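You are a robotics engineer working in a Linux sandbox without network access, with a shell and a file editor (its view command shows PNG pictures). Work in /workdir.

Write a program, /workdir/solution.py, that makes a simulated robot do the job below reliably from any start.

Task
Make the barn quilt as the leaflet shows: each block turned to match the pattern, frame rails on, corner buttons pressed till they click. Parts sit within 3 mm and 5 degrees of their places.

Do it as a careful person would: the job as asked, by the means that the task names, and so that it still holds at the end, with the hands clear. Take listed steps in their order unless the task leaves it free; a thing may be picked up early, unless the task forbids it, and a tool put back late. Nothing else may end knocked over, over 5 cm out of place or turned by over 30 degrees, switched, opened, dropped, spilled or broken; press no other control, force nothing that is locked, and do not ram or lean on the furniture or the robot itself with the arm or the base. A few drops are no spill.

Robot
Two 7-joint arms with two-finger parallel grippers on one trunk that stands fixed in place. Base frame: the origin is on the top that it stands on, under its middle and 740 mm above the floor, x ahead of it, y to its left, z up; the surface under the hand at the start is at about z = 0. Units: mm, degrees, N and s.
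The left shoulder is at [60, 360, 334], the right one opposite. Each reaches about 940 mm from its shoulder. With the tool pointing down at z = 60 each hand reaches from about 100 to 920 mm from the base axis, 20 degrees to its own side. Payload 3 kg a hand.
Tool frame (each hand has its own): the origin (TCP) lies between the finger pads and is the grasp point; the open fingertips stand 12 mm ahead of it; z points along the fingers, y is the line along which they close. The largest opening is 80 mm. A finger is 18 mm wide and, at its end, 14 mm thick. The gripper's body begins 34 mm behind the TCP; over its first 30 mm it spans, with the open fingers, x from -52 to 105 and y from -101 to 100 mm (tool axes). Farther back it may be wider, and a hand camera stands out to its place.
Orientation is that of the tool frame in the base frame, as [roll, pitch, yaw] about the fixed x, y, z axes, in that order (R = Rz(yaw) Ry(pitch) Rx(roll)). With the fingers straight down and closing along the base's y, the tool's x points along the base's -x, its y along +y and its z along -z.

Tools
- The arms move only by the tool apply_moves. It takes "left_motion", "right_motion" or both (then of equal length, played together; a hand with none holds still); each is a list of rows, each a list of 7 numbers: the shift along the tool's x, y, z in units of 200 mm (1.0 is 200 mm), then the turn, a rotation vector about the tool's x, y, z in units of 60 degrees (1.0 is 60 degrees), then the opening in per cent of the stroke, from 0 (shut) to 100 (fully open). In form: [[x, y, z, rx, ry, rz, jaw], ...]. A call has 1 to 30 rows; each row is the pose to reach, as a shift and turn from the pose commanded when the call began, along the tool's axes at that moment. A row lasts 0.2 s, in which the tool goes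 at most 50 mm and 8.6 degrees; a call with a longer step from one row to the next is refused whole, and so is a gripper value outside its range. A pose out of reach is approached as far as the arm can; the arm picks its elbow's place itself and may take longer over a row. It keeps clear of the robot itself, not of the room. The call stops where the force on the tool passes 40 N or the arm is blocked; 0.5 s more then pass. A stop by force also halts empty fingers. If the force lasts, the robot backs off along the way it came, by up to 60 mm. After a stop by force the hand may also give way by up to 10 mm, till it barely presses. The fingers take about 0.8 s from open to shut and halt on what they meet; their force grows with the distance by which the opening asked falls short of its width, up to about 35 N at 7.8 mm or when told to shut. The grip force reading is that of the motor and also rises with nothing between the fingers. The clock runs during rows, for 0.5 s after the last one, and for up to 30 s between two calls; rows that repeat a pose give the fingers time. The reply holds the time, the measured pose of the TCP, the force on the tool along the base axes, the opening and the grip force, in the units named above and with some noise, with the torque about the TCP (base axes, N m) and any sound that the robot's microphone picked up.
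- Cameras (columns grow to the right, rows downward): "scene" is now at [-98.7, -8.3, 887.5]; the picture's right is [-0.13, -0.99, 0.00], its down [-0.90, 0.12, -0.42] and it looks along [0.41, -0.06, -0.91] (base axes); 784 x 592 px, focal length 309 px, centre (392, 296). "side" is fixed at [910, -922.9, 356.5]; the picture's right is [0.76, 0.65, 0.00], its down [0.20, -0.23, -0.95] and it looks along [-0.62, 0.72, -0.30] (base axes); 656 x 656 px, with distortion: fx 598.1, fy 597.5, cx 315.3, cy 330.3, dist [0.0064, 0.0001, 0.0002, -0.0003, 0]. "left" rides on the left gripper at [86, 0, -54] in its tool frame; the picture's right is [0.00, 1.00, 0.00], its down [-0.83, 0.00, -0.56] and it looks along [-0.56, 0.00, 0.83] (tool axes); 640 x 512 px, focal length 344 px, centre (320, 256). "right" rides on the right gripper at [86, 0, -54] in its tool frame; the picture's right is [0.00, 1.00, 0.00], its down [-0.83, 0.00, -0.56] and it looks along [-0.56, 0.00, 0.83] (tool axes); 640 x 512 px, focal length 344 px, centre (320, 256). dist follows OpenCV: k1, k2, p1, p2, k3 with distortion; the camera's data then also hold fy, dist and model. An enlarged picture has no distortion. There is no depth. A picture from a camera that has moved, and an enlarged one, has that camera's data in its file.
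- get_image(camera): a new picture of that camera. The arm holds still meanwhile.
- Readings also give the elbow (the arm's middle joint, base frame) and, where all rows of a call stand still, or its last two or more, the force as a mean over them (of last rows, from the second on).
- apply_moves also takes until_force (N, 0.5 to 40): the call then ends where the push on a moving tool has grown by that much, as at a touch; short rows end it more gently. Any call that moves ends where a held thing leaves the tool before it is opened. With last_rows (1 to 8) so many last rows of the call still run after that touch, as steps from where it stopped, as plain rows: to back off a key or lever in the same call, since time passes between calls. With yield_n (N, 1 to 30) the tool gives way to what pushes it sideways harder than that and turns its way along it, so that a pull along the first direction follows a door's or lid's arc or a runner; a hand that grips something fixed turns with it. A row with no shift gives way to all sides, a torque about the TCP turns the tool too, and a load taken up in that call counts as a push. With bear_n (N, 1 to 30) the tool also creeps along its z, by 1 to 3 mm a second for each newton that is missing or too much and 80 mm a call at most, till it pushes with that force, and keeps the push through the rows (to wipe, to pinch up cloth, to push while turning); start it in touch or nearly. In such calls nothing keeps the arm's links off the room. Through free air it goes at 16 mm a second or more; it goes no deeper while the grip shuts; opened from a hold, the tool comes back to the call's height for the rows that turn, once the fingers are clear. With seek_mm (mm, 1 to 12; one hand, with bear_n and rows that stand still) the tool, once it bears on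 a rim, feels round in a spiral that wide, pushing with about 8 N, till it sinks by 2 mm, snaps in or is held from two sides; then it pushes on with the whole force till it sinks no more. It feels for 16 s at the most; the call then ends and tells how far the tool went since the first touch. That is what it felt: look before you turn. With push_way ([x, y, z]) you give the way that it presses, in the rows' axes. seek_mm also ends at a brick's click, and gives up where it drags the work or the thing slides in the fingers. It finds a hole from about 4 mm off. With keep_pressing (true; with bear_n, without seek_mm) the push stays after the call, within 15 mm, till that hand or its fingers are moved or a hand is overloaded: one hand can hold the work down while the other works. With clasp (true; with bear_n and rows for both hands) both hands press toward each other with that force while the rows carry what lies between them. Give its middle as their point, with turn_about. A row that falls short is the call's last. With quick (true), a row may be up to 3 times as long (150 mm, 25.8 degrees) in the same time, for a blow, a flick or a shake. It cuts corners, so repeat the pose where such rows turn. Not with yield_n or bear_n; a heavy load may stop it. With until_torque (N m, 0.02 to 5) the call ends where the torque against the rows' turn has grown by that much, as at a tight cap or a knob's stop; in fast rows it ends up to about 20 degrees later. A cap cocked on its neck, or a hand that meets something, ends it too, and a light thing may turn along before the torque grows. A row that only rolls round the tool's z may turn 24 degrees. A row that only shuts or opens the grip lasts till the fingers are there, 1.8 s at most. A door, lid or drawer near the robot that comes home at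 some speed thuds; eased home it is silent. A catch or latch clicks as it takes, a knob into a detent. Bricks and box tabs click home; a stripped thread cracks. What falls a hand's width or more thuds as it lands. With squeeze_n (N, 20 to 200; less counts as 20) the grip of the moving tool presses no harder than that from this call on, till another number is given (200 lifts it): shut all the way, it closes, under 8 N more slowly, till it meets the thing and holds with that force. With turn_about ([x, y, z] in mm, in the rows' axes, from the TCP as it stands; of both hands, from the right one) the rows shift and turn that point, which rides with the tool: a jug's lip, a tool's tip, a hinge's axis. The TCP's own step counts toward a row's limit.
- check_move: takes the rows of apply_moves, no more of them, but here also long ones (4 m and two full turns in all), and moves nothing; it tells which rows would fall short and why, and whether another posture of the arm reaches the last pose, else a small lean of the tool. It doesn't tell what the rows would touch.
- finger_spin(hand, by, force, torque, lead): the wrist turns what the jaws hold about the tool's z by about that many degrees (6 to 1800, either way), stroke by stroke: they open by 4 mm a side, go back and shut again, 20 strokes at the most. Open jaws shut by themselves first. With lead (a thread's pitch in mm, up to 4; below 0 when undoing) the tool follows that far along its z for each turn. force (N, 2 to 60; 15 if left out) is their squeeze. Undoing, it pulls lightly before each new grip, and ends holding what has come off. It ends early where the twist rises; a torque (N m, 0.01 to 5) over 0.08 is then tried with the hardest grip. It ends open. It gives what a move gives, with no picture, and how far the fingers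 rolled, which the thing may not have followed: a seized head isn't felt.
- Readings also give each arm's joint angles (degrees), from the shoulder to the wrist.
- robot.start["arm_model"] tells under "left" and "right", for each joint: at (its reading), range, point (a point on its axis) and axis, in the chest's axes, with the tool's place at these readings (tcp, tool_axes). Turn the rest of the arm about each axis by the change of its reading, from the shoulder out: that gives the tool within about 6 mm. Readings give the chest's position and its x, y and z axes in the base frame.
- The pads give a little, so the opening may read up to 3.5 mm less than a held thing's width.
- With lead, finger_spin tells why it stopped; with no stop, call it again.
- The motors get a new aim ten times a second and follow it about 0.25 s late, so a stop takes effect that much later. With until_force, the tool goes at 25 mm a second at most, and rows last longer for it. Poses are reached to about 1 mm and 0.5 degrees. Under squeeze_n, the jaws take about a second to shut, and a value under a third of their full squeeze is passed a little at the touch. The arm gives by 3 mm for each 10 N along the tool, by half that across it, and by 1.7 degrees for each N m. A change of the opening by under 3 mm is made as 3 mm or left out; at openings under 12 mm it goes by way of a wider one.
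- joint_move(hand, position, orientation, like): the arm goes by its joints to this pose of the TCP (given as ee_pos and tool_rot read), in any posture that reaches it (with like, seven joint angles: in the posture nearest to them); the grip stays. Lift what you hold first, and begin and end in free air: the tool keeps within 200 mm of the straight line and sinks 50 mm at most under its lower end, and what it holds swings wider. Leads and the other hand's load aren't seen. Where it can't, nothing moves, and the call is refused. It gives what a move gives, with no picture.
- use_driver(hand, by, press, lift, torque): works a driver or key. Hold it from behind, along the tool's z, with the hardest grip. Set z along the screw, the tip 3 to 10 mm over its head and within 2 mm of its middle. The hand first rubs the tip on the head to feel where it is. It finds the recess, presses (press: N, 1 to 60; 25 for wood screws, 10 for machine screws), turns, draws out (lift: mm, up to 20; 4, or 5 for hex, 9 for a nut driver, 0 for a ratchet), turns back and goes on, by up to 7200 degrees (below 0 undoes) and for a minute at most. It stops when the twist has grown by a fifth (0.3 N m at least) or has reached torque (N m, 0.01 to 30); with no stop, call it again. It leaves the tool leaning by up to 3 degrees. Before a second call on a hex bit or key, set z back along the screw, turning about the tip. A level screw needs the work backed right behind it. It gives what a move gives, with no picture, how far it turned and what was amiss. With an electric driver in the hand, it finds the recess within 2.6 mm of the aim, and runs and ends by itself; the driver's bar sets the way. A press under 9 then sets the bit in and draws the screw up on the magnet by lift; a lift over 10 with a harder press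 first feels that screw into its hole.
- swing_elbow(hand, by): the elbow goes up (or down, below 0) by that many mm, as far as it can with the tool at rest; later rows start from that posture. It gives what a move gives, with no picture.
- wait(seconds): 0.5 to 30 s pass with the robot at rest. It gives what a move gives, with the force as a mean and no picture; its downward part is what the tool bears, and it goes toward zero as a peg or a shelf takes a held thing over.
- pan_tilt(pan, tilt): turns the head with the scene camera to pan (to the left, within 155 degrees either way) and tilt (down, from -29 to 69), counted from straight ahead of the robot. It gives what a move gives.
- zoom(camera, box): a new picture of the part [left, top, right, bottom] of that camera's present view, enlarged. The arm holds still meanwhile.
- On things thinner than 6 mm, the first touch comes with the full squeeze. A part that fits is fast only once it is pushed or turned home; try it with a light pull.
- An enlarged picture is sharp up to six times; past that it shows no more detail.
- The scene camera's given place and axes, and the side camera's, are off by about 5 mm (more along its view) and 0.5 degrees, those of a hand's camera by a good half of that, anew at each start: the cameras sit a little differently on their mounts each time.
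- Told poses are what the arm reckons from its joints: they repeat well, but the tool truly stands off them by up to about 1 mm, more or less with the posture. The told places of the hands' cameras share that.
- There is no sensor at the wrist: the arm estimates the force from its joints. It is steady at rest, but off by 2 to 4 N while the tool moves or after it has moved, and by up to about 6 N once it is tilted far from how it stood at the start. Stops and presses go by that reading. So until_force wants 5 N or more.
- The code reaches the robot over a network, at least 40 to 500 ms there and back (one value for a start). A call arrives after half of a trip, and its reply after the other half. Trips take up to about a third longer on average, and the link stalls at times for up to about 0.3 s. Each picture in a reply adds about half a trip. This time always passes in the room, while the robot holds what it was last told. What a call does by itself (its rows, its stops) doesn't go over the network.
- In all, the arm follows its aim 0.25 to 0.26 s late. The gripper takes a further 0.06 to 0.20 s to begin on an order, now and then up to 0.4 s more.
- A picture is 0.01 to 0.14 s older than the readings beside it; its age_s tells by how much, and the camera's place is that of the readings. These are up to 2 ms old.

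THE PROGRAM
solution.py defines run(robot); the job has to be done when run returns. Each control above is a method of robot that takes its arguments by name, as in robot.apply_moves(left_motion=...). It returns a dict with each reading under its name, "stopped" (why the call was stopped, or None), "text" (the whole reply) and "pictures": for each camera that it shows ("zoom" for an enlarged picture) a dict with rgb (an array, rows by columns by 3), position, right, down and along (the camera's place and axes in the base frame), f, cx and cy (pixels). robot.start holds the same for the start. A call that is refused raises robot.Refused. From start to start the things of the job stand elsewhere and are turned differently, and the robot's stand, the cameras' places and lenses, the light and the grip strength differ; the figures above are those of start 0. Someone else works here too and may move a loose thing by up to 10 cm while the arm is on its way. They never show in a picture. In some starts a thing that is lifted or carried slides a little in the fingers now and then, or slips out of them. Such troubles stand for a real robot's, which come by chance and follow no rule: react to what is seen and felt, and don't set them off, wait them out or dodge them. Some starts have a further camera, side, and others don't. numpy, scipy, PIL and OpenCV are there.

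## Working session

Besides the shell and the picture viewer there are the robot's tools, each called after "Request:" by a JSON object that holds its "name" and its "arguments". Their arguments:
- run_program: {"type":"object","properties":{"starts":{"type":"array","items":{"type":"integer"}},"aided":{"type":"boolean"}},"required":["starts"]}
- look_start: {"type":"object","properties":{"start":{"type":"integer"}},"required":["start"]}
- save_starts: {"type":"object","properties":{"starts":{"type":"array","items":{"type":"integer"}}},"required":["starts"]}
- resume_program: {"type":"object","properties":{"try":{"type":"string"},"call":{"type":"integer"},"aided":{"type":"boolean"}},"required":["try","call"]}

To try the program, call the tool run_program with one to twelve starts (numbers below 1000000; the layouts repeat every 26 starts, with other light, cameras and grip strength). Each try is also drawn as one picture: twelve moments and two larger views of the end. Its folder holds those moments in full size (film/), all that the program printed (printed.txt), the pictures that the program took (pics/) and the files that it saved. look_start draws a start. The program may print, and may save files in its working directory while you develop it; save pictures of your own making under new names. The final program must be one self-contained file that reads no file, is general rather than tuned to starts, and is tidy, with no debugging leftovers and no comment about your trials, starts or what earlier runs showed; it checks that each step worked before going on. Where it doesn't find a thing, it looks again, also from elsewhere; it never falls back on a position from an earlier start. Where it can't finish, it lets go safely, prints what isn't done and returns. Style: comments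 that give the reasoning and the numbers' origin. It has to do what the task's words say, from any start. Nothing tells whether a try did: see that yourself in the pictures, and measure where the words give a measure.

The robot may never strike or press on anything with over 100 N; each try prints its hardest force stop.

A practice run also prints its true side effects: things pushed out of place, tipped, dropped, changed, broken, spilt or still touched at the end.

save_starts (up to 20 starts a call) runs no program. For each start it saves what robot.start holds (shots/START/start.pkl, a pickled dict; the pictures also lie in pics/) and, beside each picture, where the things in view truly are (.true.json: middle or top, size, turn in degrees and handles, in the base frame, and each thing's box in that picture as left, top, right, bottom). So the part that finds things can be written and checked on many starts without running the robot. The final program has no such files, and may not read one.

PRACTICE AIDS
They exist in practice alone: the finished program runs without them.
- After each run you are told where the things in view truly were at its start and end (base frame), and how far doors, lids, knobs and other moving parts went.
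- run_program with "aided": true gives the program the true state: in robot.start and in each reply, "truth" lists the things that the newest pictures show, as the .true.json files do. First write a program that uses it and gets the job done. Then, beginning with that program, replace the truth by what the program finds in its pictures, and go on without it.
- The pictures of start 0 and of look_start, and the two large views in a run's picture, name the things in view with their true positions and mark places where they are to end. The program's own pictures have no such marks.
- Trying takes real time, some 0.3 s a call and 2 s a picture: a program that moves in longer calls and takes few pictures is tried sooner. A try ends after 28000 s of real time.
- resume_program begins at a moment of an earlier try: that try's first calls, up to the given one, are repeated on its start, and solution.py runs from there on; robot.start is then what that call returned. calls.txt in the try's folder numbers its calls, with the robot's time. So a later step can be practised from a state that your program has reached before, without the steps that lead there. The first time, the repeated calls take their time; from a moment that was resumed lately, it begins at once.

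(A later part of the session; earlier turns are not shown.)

```bash
cd /workdir && grep -v "^held counts\|^miss\|^down\|^press\|^share" dev/sim/4.txt | grep -B8 -m1 "fell short" | cut -c1-200; echo; grep -v "^held counts\|^miss\|^down\|^press\|^share" dev/sim/23.txt | grep -B14 -m1 "can be reached" | cut -c1-200; cat dev/t_s.py | cut -c1-200
```

```text
STEP 12
374 s: the right hand has set a red triangle block aside
STEP 13
407 s: a red triangle block is in place
STEP 14
423 s: a part has slipped out of the fingers
stray frame rail (array([ 250.55, -176.98,   12.  ]), np.float64(0.0), np.float64(177.31126597387342))
STEP 15
449 s: the right hand fell short of its aim: force

884 s: the corner button does not sit in its place
worth 0.22850171934931912 0.17078525255390217 [(np.float64(0.03), 40)]
stray corner button False
STEP 26
914 s: the right hand fell short of its aim: force
915 s: the right hand fell short of its aim: force
worth 1.2655375865450913 0.8363167368912473 [(np.float64(0.69), 1)]
socket 0.82731716540522 1.0 9.41575878346531
stray corner button (array([ 623.39, -400.52,   34.36]), np.float64(9.41575878346531), np.float64(99.32319474787869))
STEP 27
951 s: the right hand has set a corner button aside
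STEP 28
980 s: a corner button is in place
STEP 29
992 s: no corner button can be reached
exec(open('/workdir/dev/sim.py').read().split("if __name__")[0])
np.set_printoptions(suppress=True,precision=1,linewidth=200)
ims=[]
for x in sys.argv[1:]:
    i,n=x.split(':');job,a=snap(i,n)
    try: _step(job,*a)
    except Setback as e:
        print(i,n,e);p=job.holding
        if p: print(step_of(p.grasp)*[1,1,1,57,57,57],tool_at(p.hand,job.rig.posture(p.hand))[:3,3],np.int32(job.rig.posture(p.hand)))
    ims.append(job.rig.robot.last)
cv2.imwrite('/tmp/o.png',np.hstack([cv2.resize(m,(480,384)) for m in ims if m is not None])[:,:,::-1])
```

```bash
cd /workdir && cat > /tmp/e2.py <<'EOF'
exec(open('/workdir/dev/sub.py').read())
sub('i_job.py','''        rig, kind, tips = self.rig, place.kind, finger_points(0)
        rig.jaws(hand, 0)
''','''        rig, kind, tips, opening = self.rig, place.kind, finger_points(0), self.rig.openings[hand]
        if rig.jaws(hand, 0) > 4:
            rig.jaws(hand, opening)
            raise Setback(f"the {kind.name} stands higher than it seemed to")
''')
sub('i_job.py','''                self.rig.move(hand, [shift(z=HOVER) @ starts[k]])
''','''                self.rig.jaws(hand, 0)
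                self.rig.move(hand, [shift(z=HOVER) @ starts[k]])
''')
sub('../dev/diag.py',"""    C={'room'""","""    g['fore']=ball_gaps(balls[FOREARM],balls[ROOT],BALL_RADIUS[ROOT])-BALL_RADIUS[FOREARM]-28
    C={'room'""")
EOF
python /tmp/e2.py && bash dev/build.sh && timeout 570 bash dev/par.sh 13 14 0 1 2 3 4 5 6 7 8 9 | cut -c1-260
```

```text
2391 solution.py
14 OK t=690 cpu=57 e=0.4 (-4.1, 594, {'room': (-4, [663, -135, 287])}, ['travel', 'swing', 'joint_move', 'call', 'joint_move'], [-9, 27, 22, -108, 23, 141, 107], [-75, -18, 0, -75, 0, 57, 0])  SLIDE, #5 fingers don't hold what they shoul, Rr, Rc 
0 OK t=642 cpu=42 e=1.7   SLIDE, Rb, Rb, Rr 
1 OK t=588 cpu=42 e=0.4   Rb 
2 OK t=576 cpu=43 e=0.4   SLIDE 
13 FAIL4 t=311 cpu=186 e=0.3   Rc, SLIDE, Ry, Rb, Rr, #10 no blue striped block can be reach, #28 not done: 1 x blue striped block,  
4 OK t=619 cpu=46 e=0.7   SLIDE, #13 right arm can't go planned way, Rf 
3 OK t=702 cpu=51 e=1.7  ['short'] SLIDE, Rb, Rf, #15 right hand fell short of its aim: , Rf, Rf 
5 OK t=692 cpu=55 e=0.5   Rf, Rf, Rc, SLIDE, Rb 
6 OK t=664 cpu=56 e=0.5   Rc, SLIDE, #12 thing is not where it was, Rf 
7 OK t=600 cpu=36 e=0.5   Rb, Rf 
8 OK t=632 cpu=45 e=0.5   SLIDE, Rb, Rc 
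9 OK t=724 cpu=52 e=1.3   SLIDE, Rb, Rb, Rb, Rb, Rr 
```

```bash
cd /workdir && (nohup bash dev/par.sh $(seq 10 12) $(seq 15 25) > /tmp/fake_all.txt 2>&1 &) ; cat > /tmp/t13.py <<'EOF'
exec(open('/workdir/dev/sim.py').read().split("if __name__")[0])
np.set_printoptions(suppress=True,precision=1,linewidth=200)
job,a=snap(13,10)
print(job.main,job.map.board.T[:3,3],job.parking)
for p in job.map.parts: print(p.kind.name,p.T[:2,3],round(yaw_of(p.T)))
part=job.map.loose(STRIPED)[0]
g=job.map.ground([part])
G=list(part_grasps(part,True));poses=np.array([x for x,c in G])
fits=g.headroom(part.T@poses,hand_points(49+7))>.5
print(len(G),fits.sum())
tags=[(np.int32(apply(part.T,x[None,:3,3])[0]).tolist(),int(heading(part.T@x)),int(180-lean_of(part.T@x))) for x in poses[fits]]
for h in SHOULDERS:
    m=job.motion(h);P=picks(m,g,part.T,49,G);print(h,len(P))
    best(m,part.T@poses[fits],finger_points(69)[::2],tags,6)
EOF
python /tmp/t13.py
```

```text
right [ 362.7 -223.8    0. ] {'left': array([-50., -18.,   0., -75.,   0.,  57.,   0.]), 'right': array([  0., -18.,   0., -75.,   0.,  57.,   0.])}
frame rail [ 491.1 -563.5] 44
frame rail [ 542.1 -446.4] 49
frame rail [ 432.6 -353. ] 30
frame rail [ 435.6 -451.5] 45
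corner button [ 755.3 -414.4] -1
corner button [ 686.5 -321.5] 0
corner button [ 579.5 -273.4] 0
red triangle block [233.9 -94.1] -36
red triangle block [359.4 -32.1] 7
blue striped block [  -4.1 -122.7] -139
red triangle block [208.1  99.4] 65
corner button [308.7  75.3] 0
red triangle block [268.7 235.7] -129
280 280
left 36
    left ([3, -115, 23], -139, 29) 80 18 [-157   54   53 -120  -31  123   11] {}
    left ([3, -115, 27], -139, 29) 80 18 [-157   53   53 -120  -30  123   11] {}
    left ([-4, -122, 23], -139, 29) 80 18 [-157   55   53 -118  -32  122   11] {}
    left ([-4, -122, 27], -139, 29) 80 18 [-157   54   53 -118  -31  122   11] {}
    left ([3, -115, 23], -139, 41) 80 16 [-154   58   51 -112  -22  112    5] {}
    left ([9, -111, 27], -139, 41) 45 16 [-151   53   47 -114  -15  115    1] {}
right 106
    right ([7, -136, 25], 130, 0) -80 25 [ 160   17  -32 -167  104  170  -60] {}
    right ([7, -136, 20], 130, 0) -80 25 [ 160   19  -31 -166  106  169  -62] {}
    right ([2, -130, 22], 130, 11) 80 24 [  18   31   49 -165 -134  163  111] {}
    right ([-4, -122, 23], 130, 26) 0 23 [  77   12   22 -166  155  158 -142] {}
    right ([-4, -122, 27], 130, 26) -45 23 [ 115    9   -9 -168  150  155 -129] {}
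    right ([-12, -129, 22], -139, 14) 45 22 [  99   12    0 -165 -113  165   37] {}
```

```bash
cd /workdir && ls shots/13/pics; cat dev/world.py | cut -c1-240 | head -30
```

```text
000_left.json
000_left.png
000_left.true.json
000_right.json
000_right.png
000_right.true.json
000_scene.json
000_scene.png
000_scene.true.json
000_side.json
000_side.png
000_side.true.json
# true layouts for the offline work
import sys;sys.path.insert(0,'/workdir/dev')
from lay import things
NAME={'yellow block':CENTRE,'blue striped block':STRIPED,'red triangle block':TRIANGLE,'green frame rail':RAIL,'white corner button':BUTTON}
ROOMS=pickle.load(open('/workdir/dev/rooms.pkl','rb'))
def room_of(i):
    r=Room.__new__(Room);r.__dict__.update(ROOMS[i]);r.clutter=np.zeros((0,3));return r
def layout(i,seed=0):
    th=things(i);rng=np.random.default_rng(seed+i)
    b=[t for t in th if t['name'][0]=='q'][0];board=Board(flat(*b['centre'][:2],b['yaw']))
    parts=[Part(NAME[t['name']],flat(*t['centre'][:2],t['yaw']+(90*rng.integers(4) if NAME[t['name']] is not RAIL else 0))) for t in th if t['name'] in NAME]
    room=room_of(i)
    while sum(p.kind is BUTTON for p in parts)<4:
        bs=[p for p in parts if p.kind is BUTTON];c=bs[rng.integers(len(bs))].T[:2,3]+rng.uniform(-110,110,2);n=Part(BUTTON,flat(*c,0));big=apply(n.T,circle(35,0))
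        if all(overlap(big,s)==0 for s in [p.corners() for p in parts]+[apply(board.T,SLAB)]) and room.clearance(np.array([[*c,20]]))[0]>40 and np.hypot(*(c-[60,-360]))>170: parts.append(n)
    return room,board,parts
def _kind(n): return [k for k in STEPS if k.name==n][0]
Kind.__reduce__=lambda s:(_kind,(s.name,))
```

```bash
cd /workdir && cat > /tmp/t13.py <<'EOF'
exec(open('/workdir/dev/sim.py').read().split("if __name__")[0])
np.set_printoptions(suppress=True,precision=1,linewidth=200)
job,a=snap(13,10)
part=job.map.loose(STRIPED)[0]
g=job.map.ground([part])
G=list(part_grasps(part,True))
spots=job.map.free_spots(part,'right',())
print(len(spots),[np.int32(s[0][:2,3]).tolist() for s in spots[::7]])
for h in ['right','left']:
    m=job.motion(h);P=sorted(picks(m,g,part.T,49,G),key=lambda t:t[0]);n=0
    for c,gr,op,q in P[:45]:
        T=part.T@gr;e=m.way_out(q,T,finger_points(op)[::2])
        ok=0
        if e:
            ok=sum(bool(carry_way(m,g,q,part,49,gr,s[0])) for s in spots[::9])
            r=m.route(job.rig.posture(h),e[1])
        print(h,round(c,1),np.int32(T[:3,3]),int(heading(T)),int(180-lean_of(T)),np.int32(q),'out' if e else '-',ok,e and bool(r))
EOF
python /tmp/t13.py
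```

```text
84 [[168, 205], [338, -564], [348, -624], [388, -664], [628, -494], [668, -454], [428, -704], [628, -554], [588, -604], [548, -644], [508, -684], [678, -524]]
right 4.0 [  -4 -122   20] 130 0 [ 123   17    1 -162  104  180  -65] - 0 None
right 4.4 [   2 -130   20] 130 0 [  89   17   -4 -161 -114  181  113] - 0 None
right 4.9 [ -12 -129   20] -139 0 [  97   17   -9 -161 -113  182   26] - 0 None
right 5.1 [  -4 -122   22] -139 14 [  97   12    0 -164 -114  166   35] - 0 None
right 5.5 [  -4 -122   20] -139 0 [ 123   17    1 -162  104  180 -155] - 0 None
right 5.5 [  -4 -122   20] 40 0 [ 123   17    1 -162  104  180   24] - 0 None
right 5.9 [   7 -136   20] 130 0 [  60   29   55 -171   70  205  -41] - 0 None
right 6.1 [ -11 -114   20] 130 0 [  84   19   36 -169   63  192  -29] - 0 None
right 6.1 [ -12 -129   20] 40 0 [ 126   17    1 -162  108  180   22] - 0 None
right 6.1 [   2 -130   20] -49 0 [  92   17   -7 -161 -115  182  -64] - 0 None
right 6.2 [   7 -136   20] -49 0 [  83   17    0 -162 -115  180  -67] - 0 None
right 6.8 [ -17 -134   20] 40 0 [ 128   17    0 -162  110  180   22] - 0 None
right 6.8 [ -17 -134   20] -139 0 [  89   17    0 -162 -110  180   23] - 0 None
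right 6.9 [ -12 -129   22] -139 14 [  99   12    0 -165 -113  165   37] - 0 None
right 6.9 [ -17 -134   22] -139 14 [ 138   15  -33 -163 -119  174   49] - 0 None
right 7.9 [  -4 -122   23] -139 29 [ 106   10    4 -167 -107  149   42] - 0 None
right 8.2 [   3 -115   22] -139 14 [  96   12   -1 -164 -115  166   34] - 0 None
right 8.5 [   2 -130   22] 130 14 [ 107   10   -6 -171  -29  166   44] - 0 None
right 8.7 [   7 -136   22] 130 14 [  93   10    3 -171  -39  165   50] - 0 None
right 8.8 [   2 -130   22] -49 11 [  93   10    1 -171  -43  169 -126] - 0 None
right 9.1 [   7 -136   22] -49 11 [  83   10    8 -171  -52  168 -121] - 0 None
right 9.1 [  -4 -122   25] 130 0 [ 125   15    0 -164   99  179  -59] - 0 None
right 9.4 [  -4 -122   25] 40 0 [ 110   16   13 -162  104  183   23] - 0 None
right 9.4 [ -12 -129   22] -139 11 [  74   14   38 -171   58  176 -122] - 0 None
right 9.4 [ -17 -134   22] 40 14 [  69   13   41 -171   55  173   58] - 0 None
right 9.5 [   3 -115   23] -139 29 [ 105   11    2 -167 -109  150   41] - 0 None
right 9.6 [ -17 -134   22] -139 11 [  74   14   40 -171   61  177 -123] - 0 None
right 9.8 [ -12 -129   23] -139 29 [ 107   10    5 -168 -105  149   42] - 0 None
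right 9.8 [ -12 -129   25] 40 0 [ 118   16    8 -163  106  182   24] - 0 None
right 9.8 [  -4 -122   23] -139 41 [ 112   13    8 -168 -100  135   46] - 0 None
right 10.0 [   3 -115   22] 40 11 [  90   26   34 -171   62  210   67] - 0 None
right 10.1 [   2 -130   25] 130 0 [  67   23   50 -171   70  198  -39] - 0 None
right 10.3 [   9 -111   22] -139 14 [  95   13   -1 -163 -116  167   33] - 0 None
right 10.5 [  -4 -122   26] -139 14 [  95   11    1 -165 -112  166   33] - 0 None
right 10.5 [  -4 -122   25] -139 0 [ 125   15    0 -164   99  179 -149] - 0 None
right 10.7 [ -17 -134   25] -139 0 [  99   16  -10 -162 -109  183   24] - 0 None
right 10.7 [   7 -136   25] 130 0 [ 124   15    0 -164  110  179  -72] - 0 None
right 10.8 [   9 -111   23] -139 29 [ 104   11    1 -167 -111  150   41] - 0 None
right 11.1 [ -12 -129   25] -139 0 [ 127   15    0 -164  102  180 -150] - 0 None
right 11.2 [   2 -130   25] -49 0 [  93   16   -9 -163 -110  182  -70] - 0 None
right 11.2 [  -4 -122   22] -139 51 [ 117   18   12 -166  -94  123   50] out 0 True
right 11.2 [   7 -136   25] -49 0 [  79   15    2 -164 -109  179  -74] - 0 None
right 11.3 [   3 -115   23] -139 41 [ 111   13    7 -167 -102  135   46] - 0 None
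right 11.5 [ -17 -134   23] -139 29 [ 108   10    6 -168 -104  149   42] - 0 None
right 11.8 [  -4 -122   23] -49 29 [ 118   10  -14 -170  150  148   49] - 0 None
left 4.9 [  -4 -122   23] -139 29 [-150   48   46 -118  -22  125    5] out 0 True
left 5.7 [  -4 -122   23] -49 29 [ -79   34  -12 -121  -16  130  -73] - 0 None
left 6.3 [ -12 -129   23] -139 29 [-150   49   46 -116  -22  124    4] out 0 True
left 6.7 [ -11 -114   23] -49 29 [ -79   33  -12 -122  -17  131  -73] - 0 None
left 7.2 [ -15 -109   23] -49 29 [ -80   32  -12 -123  -17  132  -73] - 0 None
left 7.5 [   3 -115   23] -139 29 [-150   48   47 -120  -22  127    5] out 0 True
left 7.5 [  -4 -122   23] -139 41 [-150   55   46 -110  -16  113    0] out 0 True
left 7.9 [ -17 -134   23] -139 29 [-150   50   46 -115  -22  123    4] out 0 True
left 8.3 [   3 -115   23] -139 41 [-150   54   47 -112  -16  114    1] out 0 True
left 9.2 [   9 -111   23] -139 29 [-151   47   47 -122  -22  127    5] out 0 True
left 9.4 [   9 -111   23] -139 41 [-150   53   47 -113  -16  115    1] out 0 True
left 9.7 [  -4 -122   23] 130 26 [ -80   32  -11 -123  -15  135  105] - 0 None
left 10.6 [  -4 -122   27] -139 29 [-151   48   47 -119  -22  125    4] out 0 True
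left 10.6 [ -12 -129   23] -139 41 [-150   56   46 -108  -16  111    0] out 0 True
left 10.7 [ -11 -114   23] 130 26 [ -81   31  -12 -125  -16  136  105] - 0 None
left 11.7 [ -12 -129   27] -139 29 [-150   49   47 -117  -22  124    4] out 0 True
left 12.5 [   3 -115   22] -139 51 [-149   59   46 -104  -12  104   -1] out 0 True
left 12.5 [  -4 -122   27] -139 41 [-150   54   47 -110  -16  112    0] out 0 True
left 12.6 [   9 -111   22] -139 51 [-149   59   46 -106  -11  105   -1] out 0 True
left 12.8 [ -11 -114   27] -49 29 [ -79   32  -12 -122  -17  130  -73] - 0 None
left 12.9 [ -15 -109   23] 130 26 [ -81   31  -12 -126  -16  136  105] - 0 None
left 13.1 [   3 -115   27] -139 29 [-151   47   47 -121  -21  126    5] out 0 True
left 13.3 [   3 -115   23] 40 26 [-161   57   57 -121  -41  124 -161] - 0 None
left 13.3 [ -15 -109   27] -49 29 [ -80   32  -12 -124  -17  131  -73] - 0 None
left 13.3 [ -17 -134   27] -139 29 [-150   49   46 -115  -22  123    4] out 0 True
left 13.7 [   3 -115   27] -139 41 [-150   53   47 -112  -16  114    0] out 0 True
left 14.8 [   9 -111   27] -139 29 [-151   47   47 -122  -21  127    5] out 0 True
left 14.8 [   9 -111   27] -139 41 [-151   53   47 -114  -15  115    1] out 0 True
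left 15.1 [   9 -111   23] 40 26 [-161   56   57 -123  -40  125 -161] - 0 None
left 15.6 [ -12 -129   27] -139 41 [-150   55   46 -108  -16  111    0] out 0 True
left 16.5 [ -11 -114   27] 130 26 [ -81   31  -12 -125  -16  135  105] - 0 None
left 17.5 [   3 -115   27] -139 51 [-149   59   46 -104  -11  103   -1] out 0 True
left 17.6 [ -17 -134   27] -139 41 [-149   56   46 -106  -16  110    0] out 0 True
left 17.7 [   9 -111   27] -139 51 [-150   58   46 -106  -11  104   -1] out 0 True
left 19.2 [ -15 -109   27] 130 26 [ -42   45  -48 -126   23  134   76] - 0 None
left 20.5 [   9 -111   27] 40 26 [-161   56   57 -123  -40  125 -161] - 0 None
```

```bash
cd /workdir && cat > /tmp/t13.py <<'EOF'
exec(open('/workdir/dev/sim.py').read().split("if __name__")[0])
np.set_printoptions(suppress=True,precision=1,linewidth=200)
job,a=snap(13,10)
part=job.map.loose(STRIPED)[0]
g=job.map.ground([part])
G=list(part_grasps(part,True))
h='right'
m=job.motion(h);P=sorted(picks(m,g,part.T,49,G),key=lambda t:t[0]);n=0
for c,gr,op,q in P[:8]+P[15:16]:
    T=part.T@gr;load=finger_points(op)[::2]
    print(round(c,1),int(heading(T)),int(180-lean_of(T)))
    for z in (0,15,30,45,65):
        q2,ok=reach(h,q[None],(shift(z=z)@T)[None],12);q=q2[0]
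        print('   ',z,ok[0],np.int32(q),int(m.gaps(q,load).min()),why(m,q,load))
EOF
python /tmp/t13.py
```

```text
4.0 130 0
    0 True [ 123   17    1 -162  104  180  -65] 12 {}
    15 True [ 119   11    5 -167   89  181  -49] 12 {}
    30 False [ 158    8  -30 -171   81  175  -39] 13 {}
    45 False [ 161    6  -33 -171   87  177  -45] 16 {}
    65 False [  87    3   40 -171   97  185  -55] 30 {}
4.4 130 0
    0 True [  89   17   -4 -161 -114  181  113] 20 {}
    15 True [ 100   12  -17 -166  -99  183   97] 15 {}
    30 False [  92    7  -10 -171  -87  181   84] -1 {'fore': (-1,)}
    45 False [ 145   10  -62 -170  -95  190   93] -49 {'fore': (-49,)}
    65 True [ 161   16  -70 -159 -132  201  140] 27 {}
4.9 -139 0
    0 True [  97   17   -9 -161 -113  182   26] 11 {}
    15 True [ 114   13  -26 -166  -95  186    8] 10 {}
    30 False [  85    7    0 -171  -84  180   -5] 7 {}
    45 False [  91    5   -6 -171  -91  181    0] 2 {'fore': (2,)}
    65 True [ 161   16  -66 -157 -135  201   57] 3 {'room': (3, [32, -52, 292])}
5.1 -139 14
    0 True [  97   12    0 -164 -114  166   35] 15 {}
    15 True [  98    8   -1 -167 -108  167   28] 15 {}
    30 True [  98    3   -2 -170 -100  167   19] 14 {}
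    45 False [ 100    0   -6 -171  -98  168   15] 6 {}
    65 False [  32   -4   60 -171 -102  173   19] -35 {'fore': (-35,)}
5.5 -139 0
    0 True [ 123   17    1 -162  104  180 -155] 4 {'room': (4, [-51, -67, 82])}
    15 True [ 119   11    5 -167   89  181 -139] 5 {}
    30 False [ 158    8  -30 -171   81  175 -129] 6 {}
    45 False [ 161    6  -33 -171   87  177 -135] 10 {}
    65 False [  87    3   40 -171   97  185 -145] 20 {}
5.5 40 0
    0 True [ 123   17    1 -162  104  180   24] 4 {'room': (4, [-51, -67, 82])}
    15 True [ 119   11    5 -167   89  181   40] 5 {}
    30 False [ 158    8  -30 -171   81  175   50] 6 {}
    45 False [ 161    6  -33 -171   87  177   44] 10 {}
    65 False [  87    3   40 -171   97  185   34] 20 {}
5.9 130 0
    0 True [  60   29   55 -171   70  205  -41] 25 {}
    15 True [  59   23   59 -171   80  200  -48] 26 {}
    30 True [  58   19   62 -167   99  197  -67] 20 {}
    45 True [  48   20   70 -164  111  201  -80] -7 {'room': (-7, [-62, -57, 337])}
    65 True [  37   21   81 -163  119  205  -90] -23 {'room': (-23, [-58, -45, 324])}
6.1 130 0
    0 True [  84   19   36 -169   63  192  -29] 4 {'room': (4, [43, -67, 82])}
    15 True [  96   12   26 -171   65  185  -28] 4 {'room': (4, [43, -67, 97])}
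    30 False [ 161    8  -34 -171   73  175  -32] 5 {}
    45 False [ 161    6  -34 -171   79  176  -37] 8 {}
    65 False [ 161    3  -32 -171   89  180  -46] 18 {}
7.9 -139 29
    0 True [ 106   10    4 -167 -107  149   42] 18 {}
    15 True [ 106    6    3 -169 -104  150   37] 17 {}
    30 False [ 111    2   -2 -171  -99  151   32] 8 {}
    45 False [ 117    0   -7 -171  -95  152   27] 5 {}
    65 False [ 123   -2  -12 -171  -88  150   20] 4 {'fore': (4,)}
```

```bash
cd /workdir && cat /tmp/fake_all.txt | cut -c1-250; grep -n "way_out\|\.carry(" src/*.py dev/*.py | grep -v "^dev/_all" | cut -c1-170
```

```text
src/f_plan.py:124:    def way_out(self, q, T, load, lift=HOVER):
src/f_plan.py:302:    return motion.carry(q, start, A, lift @ B if part.toppled() else B, lift @ end, load)
src/f_plan.py:332:            entry = motion.way_out(q, part.T @ grasp, finger_points(opening)[::2])
src/f_plan.py:334:            if way and motion.awkwardness(way[1], fingers) <= worst and motion.way_out(way[1], way[0][-1], fingers):
src/f_plan.py:361:        entry = motion.way_out(q, board.T @ grasp, load)
src/f_plan.py:363:        if way and motion.way_out(way[1], way[0][-1], load):
src/i_job.py:32:            way = self.motion(hand).way_out(rig.posture(hand), tool, finger_points(rig.width(hand))[::2], lift)
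src/i_job.py:310:        self.carry(way)
src/i_job.py:353:                self.carry(way)
src/i_job.py:421:        self.carry(plan.way)
src/i_job.py:436:            entry = motion.way_out(postures[k], starts[k], fingers)
dev/t8.py:3:for n in('way_out','carry'):
```

```bash
cd /workdir && cat > /tmp/e3.py <<'EOF'
exec(open('/workdir/dev/sub.py').read())
s=open('/workdir/src/f_plan.py').read()
a=s.index('    def way_out(');b=s.index('    def swung(')
sub('f_plan.py',s[a:b],'''    def way_out(self, q, T, load, ground, lift=HOVER):
        """From a pose near the table straight up by lift, then into free air; gives what follow
        gives.  Where the way up is barred, it slants off.  Close to the shoulder, where the elbow
        can't fold any further, it first goes aside on the level."""
        outward, hover = turn(2, self.polar(T)[1])[:3, :3], shift(z=lift) @ T
        slanting = [[end] for end in ((0, 0, 70), (50, 0, 50), (100, 0, 35), (-70, 0, 35), (0, 70, 35), (0, -70, 35))]
        level = [[side, side + [0, 0, 35]] for radius in (110, 200) for side in circle(radius, 0, sides=12)]
        for options in (slanting, level):
            ways = [[shift(*outward @ offset) @ hover for offset in offsets] for offsets in options]
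            ways = [way for way in ways if ground.headroom(np.array(along(hover, way, 15)), np.r_[load, HAND_UNDERSIDE]).min() > 3]
            found = ways and self.follow(q, [along(T, [hover] + way) for way in ways], load)
            if found:
                return found
        return None

''')
sub('f_plan.py','''    def carry(self, q, start, A, B, end, load):
        """Up from start to A, level to B and down to end.  If''','''    def carry(self, q, A, B, end, load):
        """From A on the level to B and down to end.  If''')
sub('f_plan.py','''            ways = [between(start, A) for _ in routes]''','''            ways = [[A] for _ in routes]''')
sub('f_plan.py','''    return motion.carry(q, start, A, lift @ B if part.toppled() else B, lift @ end, load)
''','''    up = motion.follow(q, [between(start, A)], load) or motion.way_out(q, start, load, ground)
    onward = up and motion.carry(up[1], up[0][-1], lift @ B if part.toppled() else B, lift @ end, load)
    return onward and (up[0] + onward[0][1:], onward[1])
''')
sub('f_plan.py','''    thing's frame, entry the posture in free air from which the hand comes down, and way the poses
    with the thing."""

    def __init__(self, hand, thing, width, grasp, opening, entry, way, goal, place=None):
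        self.hand, self.thing, self.width, self.grasp, self.opening = hand, thing, width, grasp, opening
        self.entry, self.way, self.goal, self.place = entry, way, goal, place
''','''    thing's frame.  The hand comes down from the posture entry by its way out in reverse, and way
    holds the poses with the thing."""

    def __init__(self, hand, thing, width, grasp, opening, way_out, way, goal, place=None):
        self.hand, self.thing, self.width, self.grasp, self.opening = hand, thing, width, grasp, opening
        self.approach, self.entry = way_out[0][-2::-1], way_out[1]
        self.way, self.goal, self.place = way, goal, place
''')
s=open('/workdir/src/f_plan.py').read()
a=s.index('    order, tries = np.argsort(costs, axis=None)');b=s.index('def serves(')
sub('f_plan.py',s[a:b],'''
    @functools.cache
    def way_out(take):
        _, grasp, q, part, opening = takes[take]
        return motion.way_out(q, part.T @ grasp, finger_points(opening)[::2], ground)

    order, tries = np.argsort(costs, axis=None)[:min(6000, np.isfinite(costs).sum())], 0
    for first in range(0, len(order), 400):
        i, j = np.unravel_index(order[first:first + 400], costs.shape)
        guesses = motion.swung(take_postures[i], tool_at(motion.hand, take_postures[i]), ends[i, j])
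        postures, awkward = motion.descend(np.clip(guesses, LOWEST, HIGHEST), ends[i, j], fingers)
        total = np.where(awkward <= worst, costs[i, j] + awkward + effort(postures, take_postures[i]) / 100, np.inf)
        for k in itertools.islice((k for k in np.argsort(total) if total[k] < np.inf and way_out(i[k])), 12):
            (_, grasp, q, part, opening), (goal, _, place) = takes[i[k]], goals[j[k]]
            way = carry_way(motion, ground, q, part, width, grasp, goal)
            if way and motion.awkwardness(way[1], fingers) <= worst and motion.way_out(way[1], way[0][-1], fingers, ground):
                return Plan(motion.hand, part, width, grasp, opening, way_out(i[k]), way[0], goal, place)
            tries += 1
        if tries > 60:
            break
    return None


''')
sub('f_plan.py','''        entry = motion.way_out(q, board.T @ grasp, load)
        way = entry and motion.follow(q, [[T @ grasp for T in between(board.T, goal, 15, 4)]], load)
        if way and motion.way_out(way[1], way[0][-1], load):
            return Plan(motion.hand, board, 2 * STUD_HALF, grasp, opening, entry[1], way[0], goal)''','''        way_out = motion.way_out(q, board.T @ grasp, load, ground)
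        way = way_out and motion.follow(q, [[T @ grasp for T in between(board.T, goal, 15, 4)]], load)
        if way and motion.way_out(way[1], way[0][-1], load, ground):
            return Plan(motion.hand, board, 2 * STUD_HALF, grasp, opening, way_out, way[0], goal)''')
sub('a_base.py','import copy\n','import copy\nimport functools\n')
sub('i_job.py','''            lift = max(self.map.ground().top + 5 - lowest, 0)
            way = self.motion(hand).way_out(rig.posture(hand), tool, finger_points(rig.width(hand))[::2], lift)''','''            ground = self.map.ground()
            lift = max(ground.top + 5 - lowest, 0)
            way = self.motion(hand).way_out(rig.posture(hand), tool, finger_points(rig.width(hand))[::2], ground, lift)''')
sub('i_job.py','''        rig.move(hand, [shift(z=HOVER) @ before @ plan.grasp])''','''        rig.move(hand, plan.approach)''')
sub('i_job.py','''            entry = motion.way_out(postures[k], starts[k], fingers)
            if entry:
                self.travel(hand, entry[1])''','''            way_out = motion.way_out(postures[k], starts[k], fingers, self.map.ground())
            if way_out:
                self.travel(hand, way_out[1])''')
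sub('i_job.py','''                self.rig.move(hand, [shift(z=HOVER) @ starts[k]])''','''                self.rig.move(hand, way_out[0][-2::-1])''')
EOF
sleep 200; cat /tmp/fake_all.txt | cut -c1-250; python --version; cat dev/load.py
```

```text
Python 3.13.15
import glob,pickle,json,time,sys
_src=''.join(open(f).read() for f in sorted(glob.glob('/workdir/src/[a-z]_*.py')))
open('/workdir/dev/_all.py','w').write(_src)
exec(compile(_src,'/workdir/dev/_all.py','exec'))
np.set_printoptions(suppress=True,precision=2,linewidth=180)
PAL=np.array([(200,160,120),(255,255,255),(40,90,150),(0,220,240),(0,0,220),(220,40,0),(0,160,0),(40,40,40)],np.uint8)
def postures(r): return {h:np.array(r[h+'_joint angles'])*SIGNS[h]+ZEROS[h] for h in SIGNS}
def canvas(v,labels=False):
    im=v.rgb[:,:,::-1].astype(np.uint8).copy()
    if labels: return PAL[v.labels]
    im[v.labels==UNSEEN]//=2;return im
def draw(im,v,P,col=(255,0,255)):
    l=v.local(P);l=l[l[:,2]>10]
    if len(l)>2: cv2.polylines(im,[cv2.convexHull(np.int32(v.pixels(l)*8))],True,col,1,shift=3)
def sheet(ims,cols,out='/workdir/dev/a.png',sc=1):
    ims=[cv2.resize(a,None,fx=sc,fy=sc,interpolation=cv2.INTER_AREA) for a in ims]
    H=max(a.shape[0] for a in ims);W=max(a.shape[1] for a in ims)
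    ims=[cv2.copyMakeBorder(a,0,H-a.shape[0],0,W-a.shape[1],0) for a in ims]
    while len(ims)%cols: ims.append(ims[0]*0)
    cv2.imwrite(out,np.vstack([np.hstack(ims[k:k+cols]) for k in range(0,len(ims),cols)]))
```

```bash
cd /workdir && for i in $(seq 1 50); do pgrep -f "dev/sim.py" >/dev/null || break; sleep 10; done; cat /tmp/fake_all.txt | cut -c1-250; python /tmp/e3.py && bash dev/build.sh && sed -i 's/2>&1 | cut -c1-330/2>\&1 | stdbuf -oL cut -c1-330/' dev/par.sh
```

```text
10 OK t=697 cpu=87 e=0.4   Rb, Rr, Rr, SLIDE, Rf 
11 OK t=668 cpu=93 e=0.3 (-31.1, 519, {'room': (-31, [-36, -56, 425])}, ['fill', 'carry', 'move', 'call', 'apply_moves'], [119, 60, -75, -161, 57, 129, -46], [-50, -18, 0, -75, 0, 57, 0])  Rr, Rr, SLIDE, Rf 
15 OK t=724 cpu=58 e=0.5 (-12.1, 566, {'room': (-12, [-10, -60, 456])}, ['fill', 'let_go', 'move', 'call', 'apply_moves'], [113, 53, -68, -137, 41, 119, -14], [-50, -18, 0, -75, 0, 57, 0])  Ry, Rr, Rr, SLIDE, Rb 
16 OK t=672 cpu=58 e=0.4   #3 right arm can't go planned way, Rb, Rb, Rr, #9 no blue striped block can be reach 
12 FAIL4 t=379 cpu=131 e=0.3  ['short', 'short', 'short', 'short'] Rc, SLIDE, #7 right hand fell short of its aim: , Rr, #9 no blue striped block can be reach, #10 right hand fell short of its aim: , #11 no blue striped block can be reach, #12 right 
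17 OK t=632 cpu=41 e=1.5   SLIDE, Rb, Rf 
18 OK t=645 cpu=39 e=1.1   Rb, Rb, Rf 
20 OK t=585 cpu=38 e=0.5   Rb 
19 OK t=693 cpu=73 e=0.4   SLIDE, Rb, Rr, #8 no blue striped block can be reach, Lb 
21 OK t=789 cpu=69 e=0.5 (-8.8, 635, {'room': (-8, [-8, -54, 502])}, ['fill', 'let_go', 'move', 'call', 'apply_moves'], [140, 39, -65, -142, 40, 116, 14], [-50, -18, 0, -75, 0, 57, 0])  Ry, Rb, Rr, Rr, SLIDE, Rb, Rr 
22 OK t=715 cpu=53 e=0.9   Rr, Rb, Rr, SLIDE, Rr, #18 thing is not where it was, Rf 
23 OK t=720 cpu=60 e=0.7  ['short'] SLIDE, #4 right hand fell short of its aim: , Rb, Rb, Rr, Rb 
24 OK t=664 cpu=50 e=0.9   Rr, Rr, SLIDE, Rb 
25 OK t=668 cpu=55 e=0.8   Rf, SLIDE, Rb 
2409 solution.py
```

```bash
cd /workdir && timeout 570 bash dev/par.sh 13 12 11 15 21 16 19 | cut -c1-330
```

```text
13 OK t=667 cpu=55 e=0.4   Rc, SLIDE, Ry, Rb, Rr 
12 OK t=684 cpu=62 e=1.3  ['short'] Rc, SLIDE, #7 right hand fell short of its aim: , Rb, Rr, Rf 
11 OK t=643 cpu=53 e=0.4   Rr, Rr, SLIDE 
15 OK t=738 cpu=64 e=1.0 (-4.4, 691, {'room': (-4, [479, -395, 184])}, ['travel', 'swing', 'joint_move', 'call', 'joint_move'], [-94, 22, 76, -165, 24, 183, 142], [-50, -18, 0, -75, 0, 57, 0]) ['short'] Ry, Rr, Rr, SLIDE, Rb, #17 right hand fell short of its aim:  
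21 OK t=755 cpu=71 e=0.5   Ry, Rb, Rr, Rr, SLIDE, Rr 
16 OK t=664 cpu=61 e=1.7   #3 right arm can't go planned way, Rb, Rb, Rr, #9 no blue striped block can be reach 
19 OK t=642 cpu=87 e=0.4 (-8.9, 375, {'fore': (-8,)}, ['fill', 'carry', 'move', 'call', 'apply_moves'], [92, -9, -52, -169, -71, 139, 18], [-75, -18, 0, -75, 0, 57, 0]) ['short'] SLIDE, #5 right hand fell short of its aim: , Rb 
```

```bash
cd /workdir && cat > /tmp/t14.py <<'EOF'
exec(open('/workdir/dev/sim.py').read().split("if __name__")[0])
np.set_printoptions(suppress=True,precision=1,linewidth=200)
_pt=plan_transfer;_cw=carry_way;last={}
def carry_way(motion,ground,q,*a):
    r=_cw(motion,ground,q,*a);last['q']=q;last['end']=r and r[1];return r
def plan_transfer(*a):
    p=_pt(*a)
    if p: p.q=last['q'];p.end=last['end']
    return p
_carry=Handler.carry
def carry(job,way):
    p=job.holding;h=p.hand;q=job.rig.posture(h);m=job.motion(h);load=finger_points(p.width+10)[::2]
    print('entry',np.int32(p.entry),'planned',np.int32(p.q),'real',np.int32(q),'apart',int(apart(h,q,p.q)),'end',np.int32(p.end))
    for name,x in (('plan',p.q),('real',q)):
        o=[]
        for T in way:
            x,ok=reach(h,[x],T[None],6);x=x[0];o.append(int(m.gaps(x,load).min()) if ok[0] else 'X')
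        print('  ',name,o,np.int32(x))
    _carry(job,way)
Handler.carry=carry
for x in sys.argv[1:]:
    i,n=x.split(':');job,a=snap(i,n)
    with contextlib.redirect_stdout(io.StringIO()) as o:
        try: _step(job,*a)
        except Setback as e: print('entry SETBACK',e,np.int32(job.rig.posture('right')))
    print(x);print('\n'.join(l for l in o.getvalue().splitlines() if l.startswith(('entry','  '))))
EOF
python /tmp/t14.py 12:7 15:17 19:5; grep -n "STEP\|^3[67]. s\|^38. s" dev/sim/19.txt | grep -B1 " s:"
```

```text
12:7
entry SETBACK the right hand fell short of its aim: out of reach [  86  -19   12 -174   12  124   47]
15:17
entry SETBACK the right hand fell short of its aim: out of reach [ -31   -4    0 -171  -22  138   34]
19:5
entry SETBACK the right hand fell short of its aim: out of reach [ -52    7  137 -173   99  146   61]
```

```bash
cd /workdir && cat > /tmp/t15.py <<'EOF'
exec(open('/workdir/dev/sim.py').read().split("if __name__")[0])
np.set_printoptions(suppress=True,precision=1,linewidth=200)
_mv=Rig.move
def move(r,h,w,**k):
    q=r.posture(h)
    try: _mv(r,h,w,**k)
    except Setback:
        print('entry',[f.name for f in traceback.extract_stack()[-4:-1]],np.int32(q),np.int32(tool_at(h,q)[:3,3]),[np.int32(T[:3,3]).tolist() for T in w]);raise
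Rig.move=move
_pt=plan_transfer;_cw=carry_way;last={}
def carry_way(motion,ground,q,*a):
    r=_cw(motion,ground,q,*a);last['q']=q;last['end']=r and r[1];return r
def plan_transfer(*a):
    p=_pt(*a)
    if p: print('entry plan',np.int32(p.entry),'grasp q',np.int32(last['q']))
    return p
for x in sys.argv[1:]:
    i,n=x.split(':');job,a=snap(i,n)
    with contextlib.redirect_stdout(io.StringIO()) as o:
        try: _step(job,*a)
        except Setback as e: print('entry SETBACK',e,np.int32(job.rig.posture('right')))
    print(x);print('\n'.join(l for l in o.getvalue().splitlines() if l.startswith(('entry','  '))))
EOF
python /tmp/t15.py 12:7 15:17 19:5
```

```text
12:7
entry plan [  86  -19   12 -174   12  124   47] grasp q [  88    9    9 -171   11  151   47]
entry plan [  86  -19   12 -174   12  124   47] grasp q [  88    9    9 -171   11  151   47]
entry ['<genexpr>', 'move_aside', 'take'] [  86  -19   12 -174   12  124   47] [  22 -177  123] [[22, -177, 88], [22, -177, 53]]
entry SETBACK the right hand fell short of its aim: out of reach [  86  -19   12 -174   12  124   47]
15:17
entry plan [  -9  -16  -18 -170  -21  125   36] grasp q [ -10   11  -17 -167  -20  150   37]
entry plan [ -31   -7    0 -167  -20  131   31] grasp q [ -31    9   -3 -171  -34  151   45]
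entry plan [ -30   -7   -1 -167  -20  131   31] grasp q [ -30    9   -4 -171  -33  151   44]
entry ['step', 'place_one', 'take'] [ -31   -7    0 -167  -20  131   31] [ 241 -511  103] [[222, -495, 78], [202, -479, 53]]
entry SETBACK the right hand fell short of its aim: out of reach [ -31   -4    0 -171  -22  138   34]
19:5
entry plan [ -16   27  104 -173   92  179   67] grasp q [  -8  -18  124 -171  131  138   62]
entry plan [ -52    7  137 -173   99  146   61] grasp q [ -43  -14  149 -171  131  129   48]
entry plan [ -51    7  137 -173   99  146   61] grasp q [ -43  -14  148 -171  131  129   48]
entry ['<genexpr>', 'move_aside', 'take'] [ -52    7  137 -173   99  146   61] [ 17 -92  88] [[-14, -106, 70], [-46, -120, 53]]
entry SETBACK the right hand fell short of its aim: out of reach [ -52    7  137 -173   99  146   61]
```

```bash
cd /workdir && cat > /tmp/e4.py <<'EOF'
exec(open('/workdir/dev/sub.py').read())
sub('f_plan.py','''    in the tool frame: the fingers and what they hold."""

    def __init__(self, hand, room, other_posture, refused):
        self.hand, self.room, self.refused = hand, room, refused
''','''    in the tool frame: the fingers and what they hold.  Plans keep all margins; an arm that is
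    under way stands a little off its plan, and is lent some of them."""

    def __init__(self, hand, room, other_posture, refused, under_way=False):
        self.hand, self.room, self.refused = hand, room, refused
        self.lent_mm, self.lent_degrees = (4.0, 2.0) if under_way else (0.0, 0.0)
''')
sub('f_plan.py','''        posture at the end; or None.  Where it starts inside a margin, it may go no deeper; a
        joint that starts at its stop may use what was to spare there."""
        least = np.minimum(self.gaps(q, load) - 2, 0)
        lowest, highest = LOWEST - 2.5 * (q < LOWEST + 1), HIGHEST + 2.5 * (q > HIGHEST - 1)
''','''        posture at the end; or None.  Where it starts inside a margin, it may go no deeper."""
        least = np.minimum(self.gaps(q, load) - 2, -self.lent_mm)
        lowest, highest = np.minimum(LOWEST - self.lent_degrees, q), np.maximum(HIGHEST + self.lent_degrees, q)
''')
sub('i_job.py','''    def motion(self, hand):''','''    def motion(self, hand, under_way=False):''')
sub('i_job.py','''other, self.rig.refused[hand])''','''other, self.rig.refused[hand], under_way)''')
sub('i_job.py','''            way = self.motion(hand).way_out(rig.posture(hand)''','''            way = self.motion(hand, True).way_out(rig.posture(hand)''')
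sub('i_job.py','''        found = carry_way(self.motion(hand), ''','''        found = carry_way(self.motion(hand, True), ''')
sub('i_job.py','''        rig.confirm(hand, [grip] + plan.way)
''','''        if not self.motion(hand, True).follow(rig.posture(hand), [[grip] + plan.way], finger_points(plan.width)[::2]):
            rig.refused[hand].append(grip)
            raise Setback(f"the {hand} arm does not stand as planned")
        rig.confirm(hand, [grip] + plan.way)
''')
EOF
python /tmp/e4.py && bash dev/build.sh && (nohup bash dev/par.sh 12 13 15 19 $(seq 0 11) 14 16 17 18 $(seq 20 25) > /tmp/fake_all.txt 2>&1 &) ; sleep 560; cut -c1-260 /tmp/fake_all.txt
```

```text
2413 solution.py
13 OK t=673 cpu=58 e=0.4   Rc, SLIDE, Ry, Rb, #13 right arm does not stand as planne, Rr 
12 OK t=676 cpu=60 e=1.3   Rc, SLIDE, Rb, Rr, Rf 
15 OK t=750 cpu=63 e=1.0 (-4.1, 698, {'room': (-4, [483, -411, 197])}, ['travel', 'swing', 'joint_move', 'call', 'joint_move'], [-100, 22, 80, -165, 24, 183, 141], [-50, -18, 0, -75, 0, 57, 0])  Ry, Rr, Rr, SLIDE, Rb, Rf, #23 right arm does not stand as planne
19 OK t=666 cpu=73 e=0.5   SLIDE, Rb, #11 right arm does not stand as planne 
0 OK t=641 cpu=48 e=1.7 (-5.7, 350, {'room': (-5, [65, -41, 114])}, ['set_aside', 'carry', 'move', 'call', 'apply_moves'], [34, 0, 48, -168, -25, 155, 29], [-50, -18, 0, -75, 0, 57, 0])  SLIDE, Rb, Rb, Rr 
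1 OK t=596 cpu=41 e=0.5   Rb, #10 right arm does not stand as planne 
2 OK t=576 cpu=44 e=0.4   SLIDE 
3 OK t=636 cpu=44 e=1.7   SLIDE, Rb, Rf 
4 OK t=606 cpu=47 e=0.7   SLIDE, Rf 
5 OK t=724 cpu=59 e=0.5 (-7.7, 413, {'loadroom': (-7,)}, ['travel', 'swing', 'joint_move', 'call', 'joint_move'], [0, 0, 75, -161, 82, 139, 72], [-50, -18, 0, -75, 0, 57, 0])  Rf, Rf, Rc, SLIDE, Rb, #14 right arm does not stand as planne, Rr 
6 OK t=616 cpu=50 e=0.7   Rc, SLIDE, Rf 
7 OK t=576 cpu=44 e=0.5   Rb 
8 OK t=633 cpu=58 e=0.5   SLIDE, Rb, Rc 
9 OK t=704 cpu=64 e=1.1   SLIDE, Rb, Rb, Rb, Rb 
10 OK t=690 cpu=58 e=0.3   Rb, Rr, Rr, SLIDE, Rf 
11 OK t=662 cpu=59 e=0.6   Rr, Rr, SLIDE, Rf 
14 OK t=662 cpu=64 e=0.4   SLIDE, Rb, Rc 
16 OK t=657 cpu=53 e=0.4   Rb, Rb, Rr, #8 no blue striped block can be reach 
17 OK t=632 cpu=34 e=0.6   SLIDE, Rb, Rf 
18 OK t=644 cpu=31 e=1.1   Rb, Rb, Rf 
20 OK t=588 cpu=29 e=0.5   #8 right arm does not stand as planne 
```

```bash
cd /workdir && cat > /tmp/t16.py <<'EOF'
exec(open('/workdir/dev/sim.py').read().split("if __name__")[0])
np.set_printoptions(suppress=True,precision=1,linewidth=200)
_pt=plan_transfer;_cw=carry_way;last={}
def carry_way(motion,ground,q,*a):
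    r=_cw(motion,ground,q,*a);last['q']=q;last['end']=r and r[1];return r
def plan_transfer(*a):
    p=_pt(*a)
    if p: p.q=last['q'];p.end=last['end'];last['p']=p
    return p
for x in sys.argv[1:]:
    i,n=x.split(':');job,a=snap(i,n)
    with contextlib.redirect_stdout(io.StringIO()) as o:
        try: _step(job,*a)
        except Setback as e: pass
    p=last['p'];h=p.hand;job.rig.refused[h].pop();m=job.motion(h);q=job.rig.posture(h);load=finger_points(p.width)[::2]
    print(x,'entry',np.int32(p.entry),'planned',np.int32(p.q),'real',np.int32(q),'end',np.int32(p.end))
    for name,x in (('plan',p.q),('real',q)):
        o=[]
        for T in [p.thing.T@p.grasp]+p.way:
            y,ok=reach(h,[x],T[None],6);o.append((int(m.gaps(y[0],load).min()) if ok[0] else 'X') if np.abs(y[0]-x).max()<25 else 'J');x=y[0]
        print('  ',name,o,np.int32(x))
EOF
python /tmp/t16.py 13:13 1:10 20:8 19:11 15:23 5:14; tail -5 /tmp/fake_all.txt | cut -c1-260
```

```text
13:13 entry [  53   -5   34 -165  -17  150    7] planned [  54   13   21 -165  -64  159   44] real [  47    3   33 -169  -46  159   30] end [  47   20   14 -149  -56  156   19]
   plan [1, 3, 6, 13, 25, 15, 44, 74, 73, 70, 63, 56] [  47   20   14 -149  -56  156   19]
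   real [1, -4, -2, 4, 16, 13, 42, 72, 73, 70, 63, 56] [  45   20   16 -149  -57  155   20]
1:10 entry [  39   -6   49 -164   -3  146   19] planned [  45   13   29 -166  -52  158   55] real [  32    3   48 -170  -31  157   40] end [   0   11    6 -158  -93  168    1]
   plan [6, 5, 0, 28, 30, 43, 58, 52, 46, 41, 37, 35, 35, 38, 42, 49, 75] [   0   11    6 -158  -93  168    1]
   real ['J', -4, 0, 28, 30, 43, 47, 40, 33, 27, 22, 19, 18, 21, 27, 37, 67] [ -14   11   18 -158  -94  166    1]
20:8 entry [   0  -21   59 -167   57  139   81] planned [   8   19   43 -165   37  177   88] real [  -5   10   58 -168   35  170   92] end [ -13    9   40 -163  -28  154   50]
   plan [56, 79, 68, 72, 77, 82, 83, 83, 83, 82, 77, 72, 66, 58, 58, 47] [ -13    9   40 -163  -28  154   50]
   real [56, 67, 50, 54, 59, 63, 67, 66, 66, 65, 63, 58, 53, 46, 46, 'J'] [ -32   14   56 -162  -40  150   58]
19:11 entry [  85   -6  -23 -168 -147  164   22] planned [ 100   10   -5 -167 -133  152   42] real [ 107    1  -15 -170 -126  155   32] end [  82    8  -41 -166  -74  154   27]
   plan [15, 14, 15, 15, 18, 31, 40, 50, 61, 73, 86, 100, 70, 47, 33, 28, 30, 37, 48, 62, 77, 51, 27, 6, 7, 14] [  82    8  -41 -166  -74  154   27]
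   real [15, 8, 15, 15, 18, 17, 27, 39, 52, 66, 82, 100, 69, 42, 23, 14, 14, 20, 31, 45, 61, 32, 7, -15, -13, -3] [ 100   11  -57 -166  -70  158   25]
15:23 entry [-101   28   82 -166   25  190  144] planned [ -86   46   57 -168   19  209  134] real [ -93   39   67 -171   21  204  137] end [ -94   -6  149 -166   17  141   43]
   plan [7, 21, 11, 0, 17, 41, 33, 32, 30, 31, 38, 43, 48, 55, 63, 73, 82, 93, 104, 115, 127, 132, 132, 132, 132, 129, 122, 82, 50, 34, 38, 41, 46, 58, 72, 90, 103, 96, 90, 84, 78, 72, 61, 53, 52] [ -94   -6  149 -166   17  141   43]
   real [7, 21, 11, 0, 17, 41, 33, 32, 30, 31, 38, 43, 48, 55, 63, 73, 82, 93, 104, 115, 127, 132, 132, 132, 132, 129, 122, 82, 50, 34, 38, 41, 46, 58, 72, 90, 103, 96, 90, 84, 78, 72, 61, 53, 52] [ -94   -6  149 -166   17  141   43]
5:14 entry [ -22   12  101 -164   63  161   91] planned [  14   31   60 -159   98  177   44] real [   0   25   75 -166   80  175   66] end [ -55   12   55 -165   33  152   71]
   plan [2, 16, 46, 61, 62, 63, 64, 66, 68, 71, 74, 77, 80, 80, 69] [ -53   12   54 -165   34  152   70]
   real ['J', 16, 46, 'J', 79, 78, 78, 'X', 'X', 'X', 'X', 'X', 'J', 'X', 'X'] [ -51   44   49 -136  161  210  -65]
14 OK t=662 cpu=64 e=0.4   SLIDE, Rb, Rc 
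16 OK t=657 cpu=53 e=0.4   Rb, Rb, Rr, #8 no blue striped block can be reach 
17 OK t=632 cpu=34 e=0.6   SLIDE, Rb, Rf 
18 OK t=644 cpu=31 e=1.1   Rb, Rb, Rf 
20 OK t=588 cpu=29 e=0.5   #8 right arm does not stand as planne 
```

```bash
cd /workdir && for i in $(seq 1 40); do pgrep -f "dev/sim.py" >/dev/null || break; sleep 10; done; tail -5 /tmp/fake_all.txt | cut -c1-260; cat > /tmp/e5.py <<'EOF'
exec(open('/workdir/dev/sub.py').read())
sub('i_job.py','''        if not self.motion(hand, True).follow(rig.posture(hand), [[grip] + plan.way], finger_points(plan.width)[::2]):
''','''        way = along(rig.tool(hand), [grip] + plan.way, 20)
        if not self.motion(hand, True).follow(rig.posture(hand), [way], finger_points(plan.width)[::2]):
''')
EOF
python /tmp/e5.py && bash dev/build.sh && timeout 200 bash dev/par.sh 20 1
```

```text
21 OK t=800 cpu=53 e=0.5   Ry, Rb, Rr, Rr, SLIDE, Rb, Rr, Rf 
22 OK t=709 cpu=44 e=0.9   Rr, Rb, Rr, SLIDE, Rr, Rf 
23 OK t=644 cpu=35 e=0.7   SLIDE, Rb, Rb 
24 OK t=665 cpu=35 e=0.8   Rr, Rr, SLIDE, Rb 
25 OK t=644 cpu=36 e=0.9   Rf, SLIDE, Rb 
2414 solution.py
1 OK t=584 cpu=27 e=0.4   Rb 
20 OK t=581 cpu=28 e=0.5 (-8.2, 294, {'room': (-8, [28, -40, 279])}, ['place_one', 'take', 'move', 'call', 'apply_moves'], [-20, -12, 117, -167, 92, 159, -98], [-50, -18, 0, -75, 0, 57, 0])  #9 right arm does not stand as planne 
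```

```bash
cd /workdir && (TROUBLE=1 nohup bash dev/par.sh $(seq 0 25) > /tmp/fake_trouble.txt 2>&1 &) ; sleep 1; echo started
```

```text
started
```

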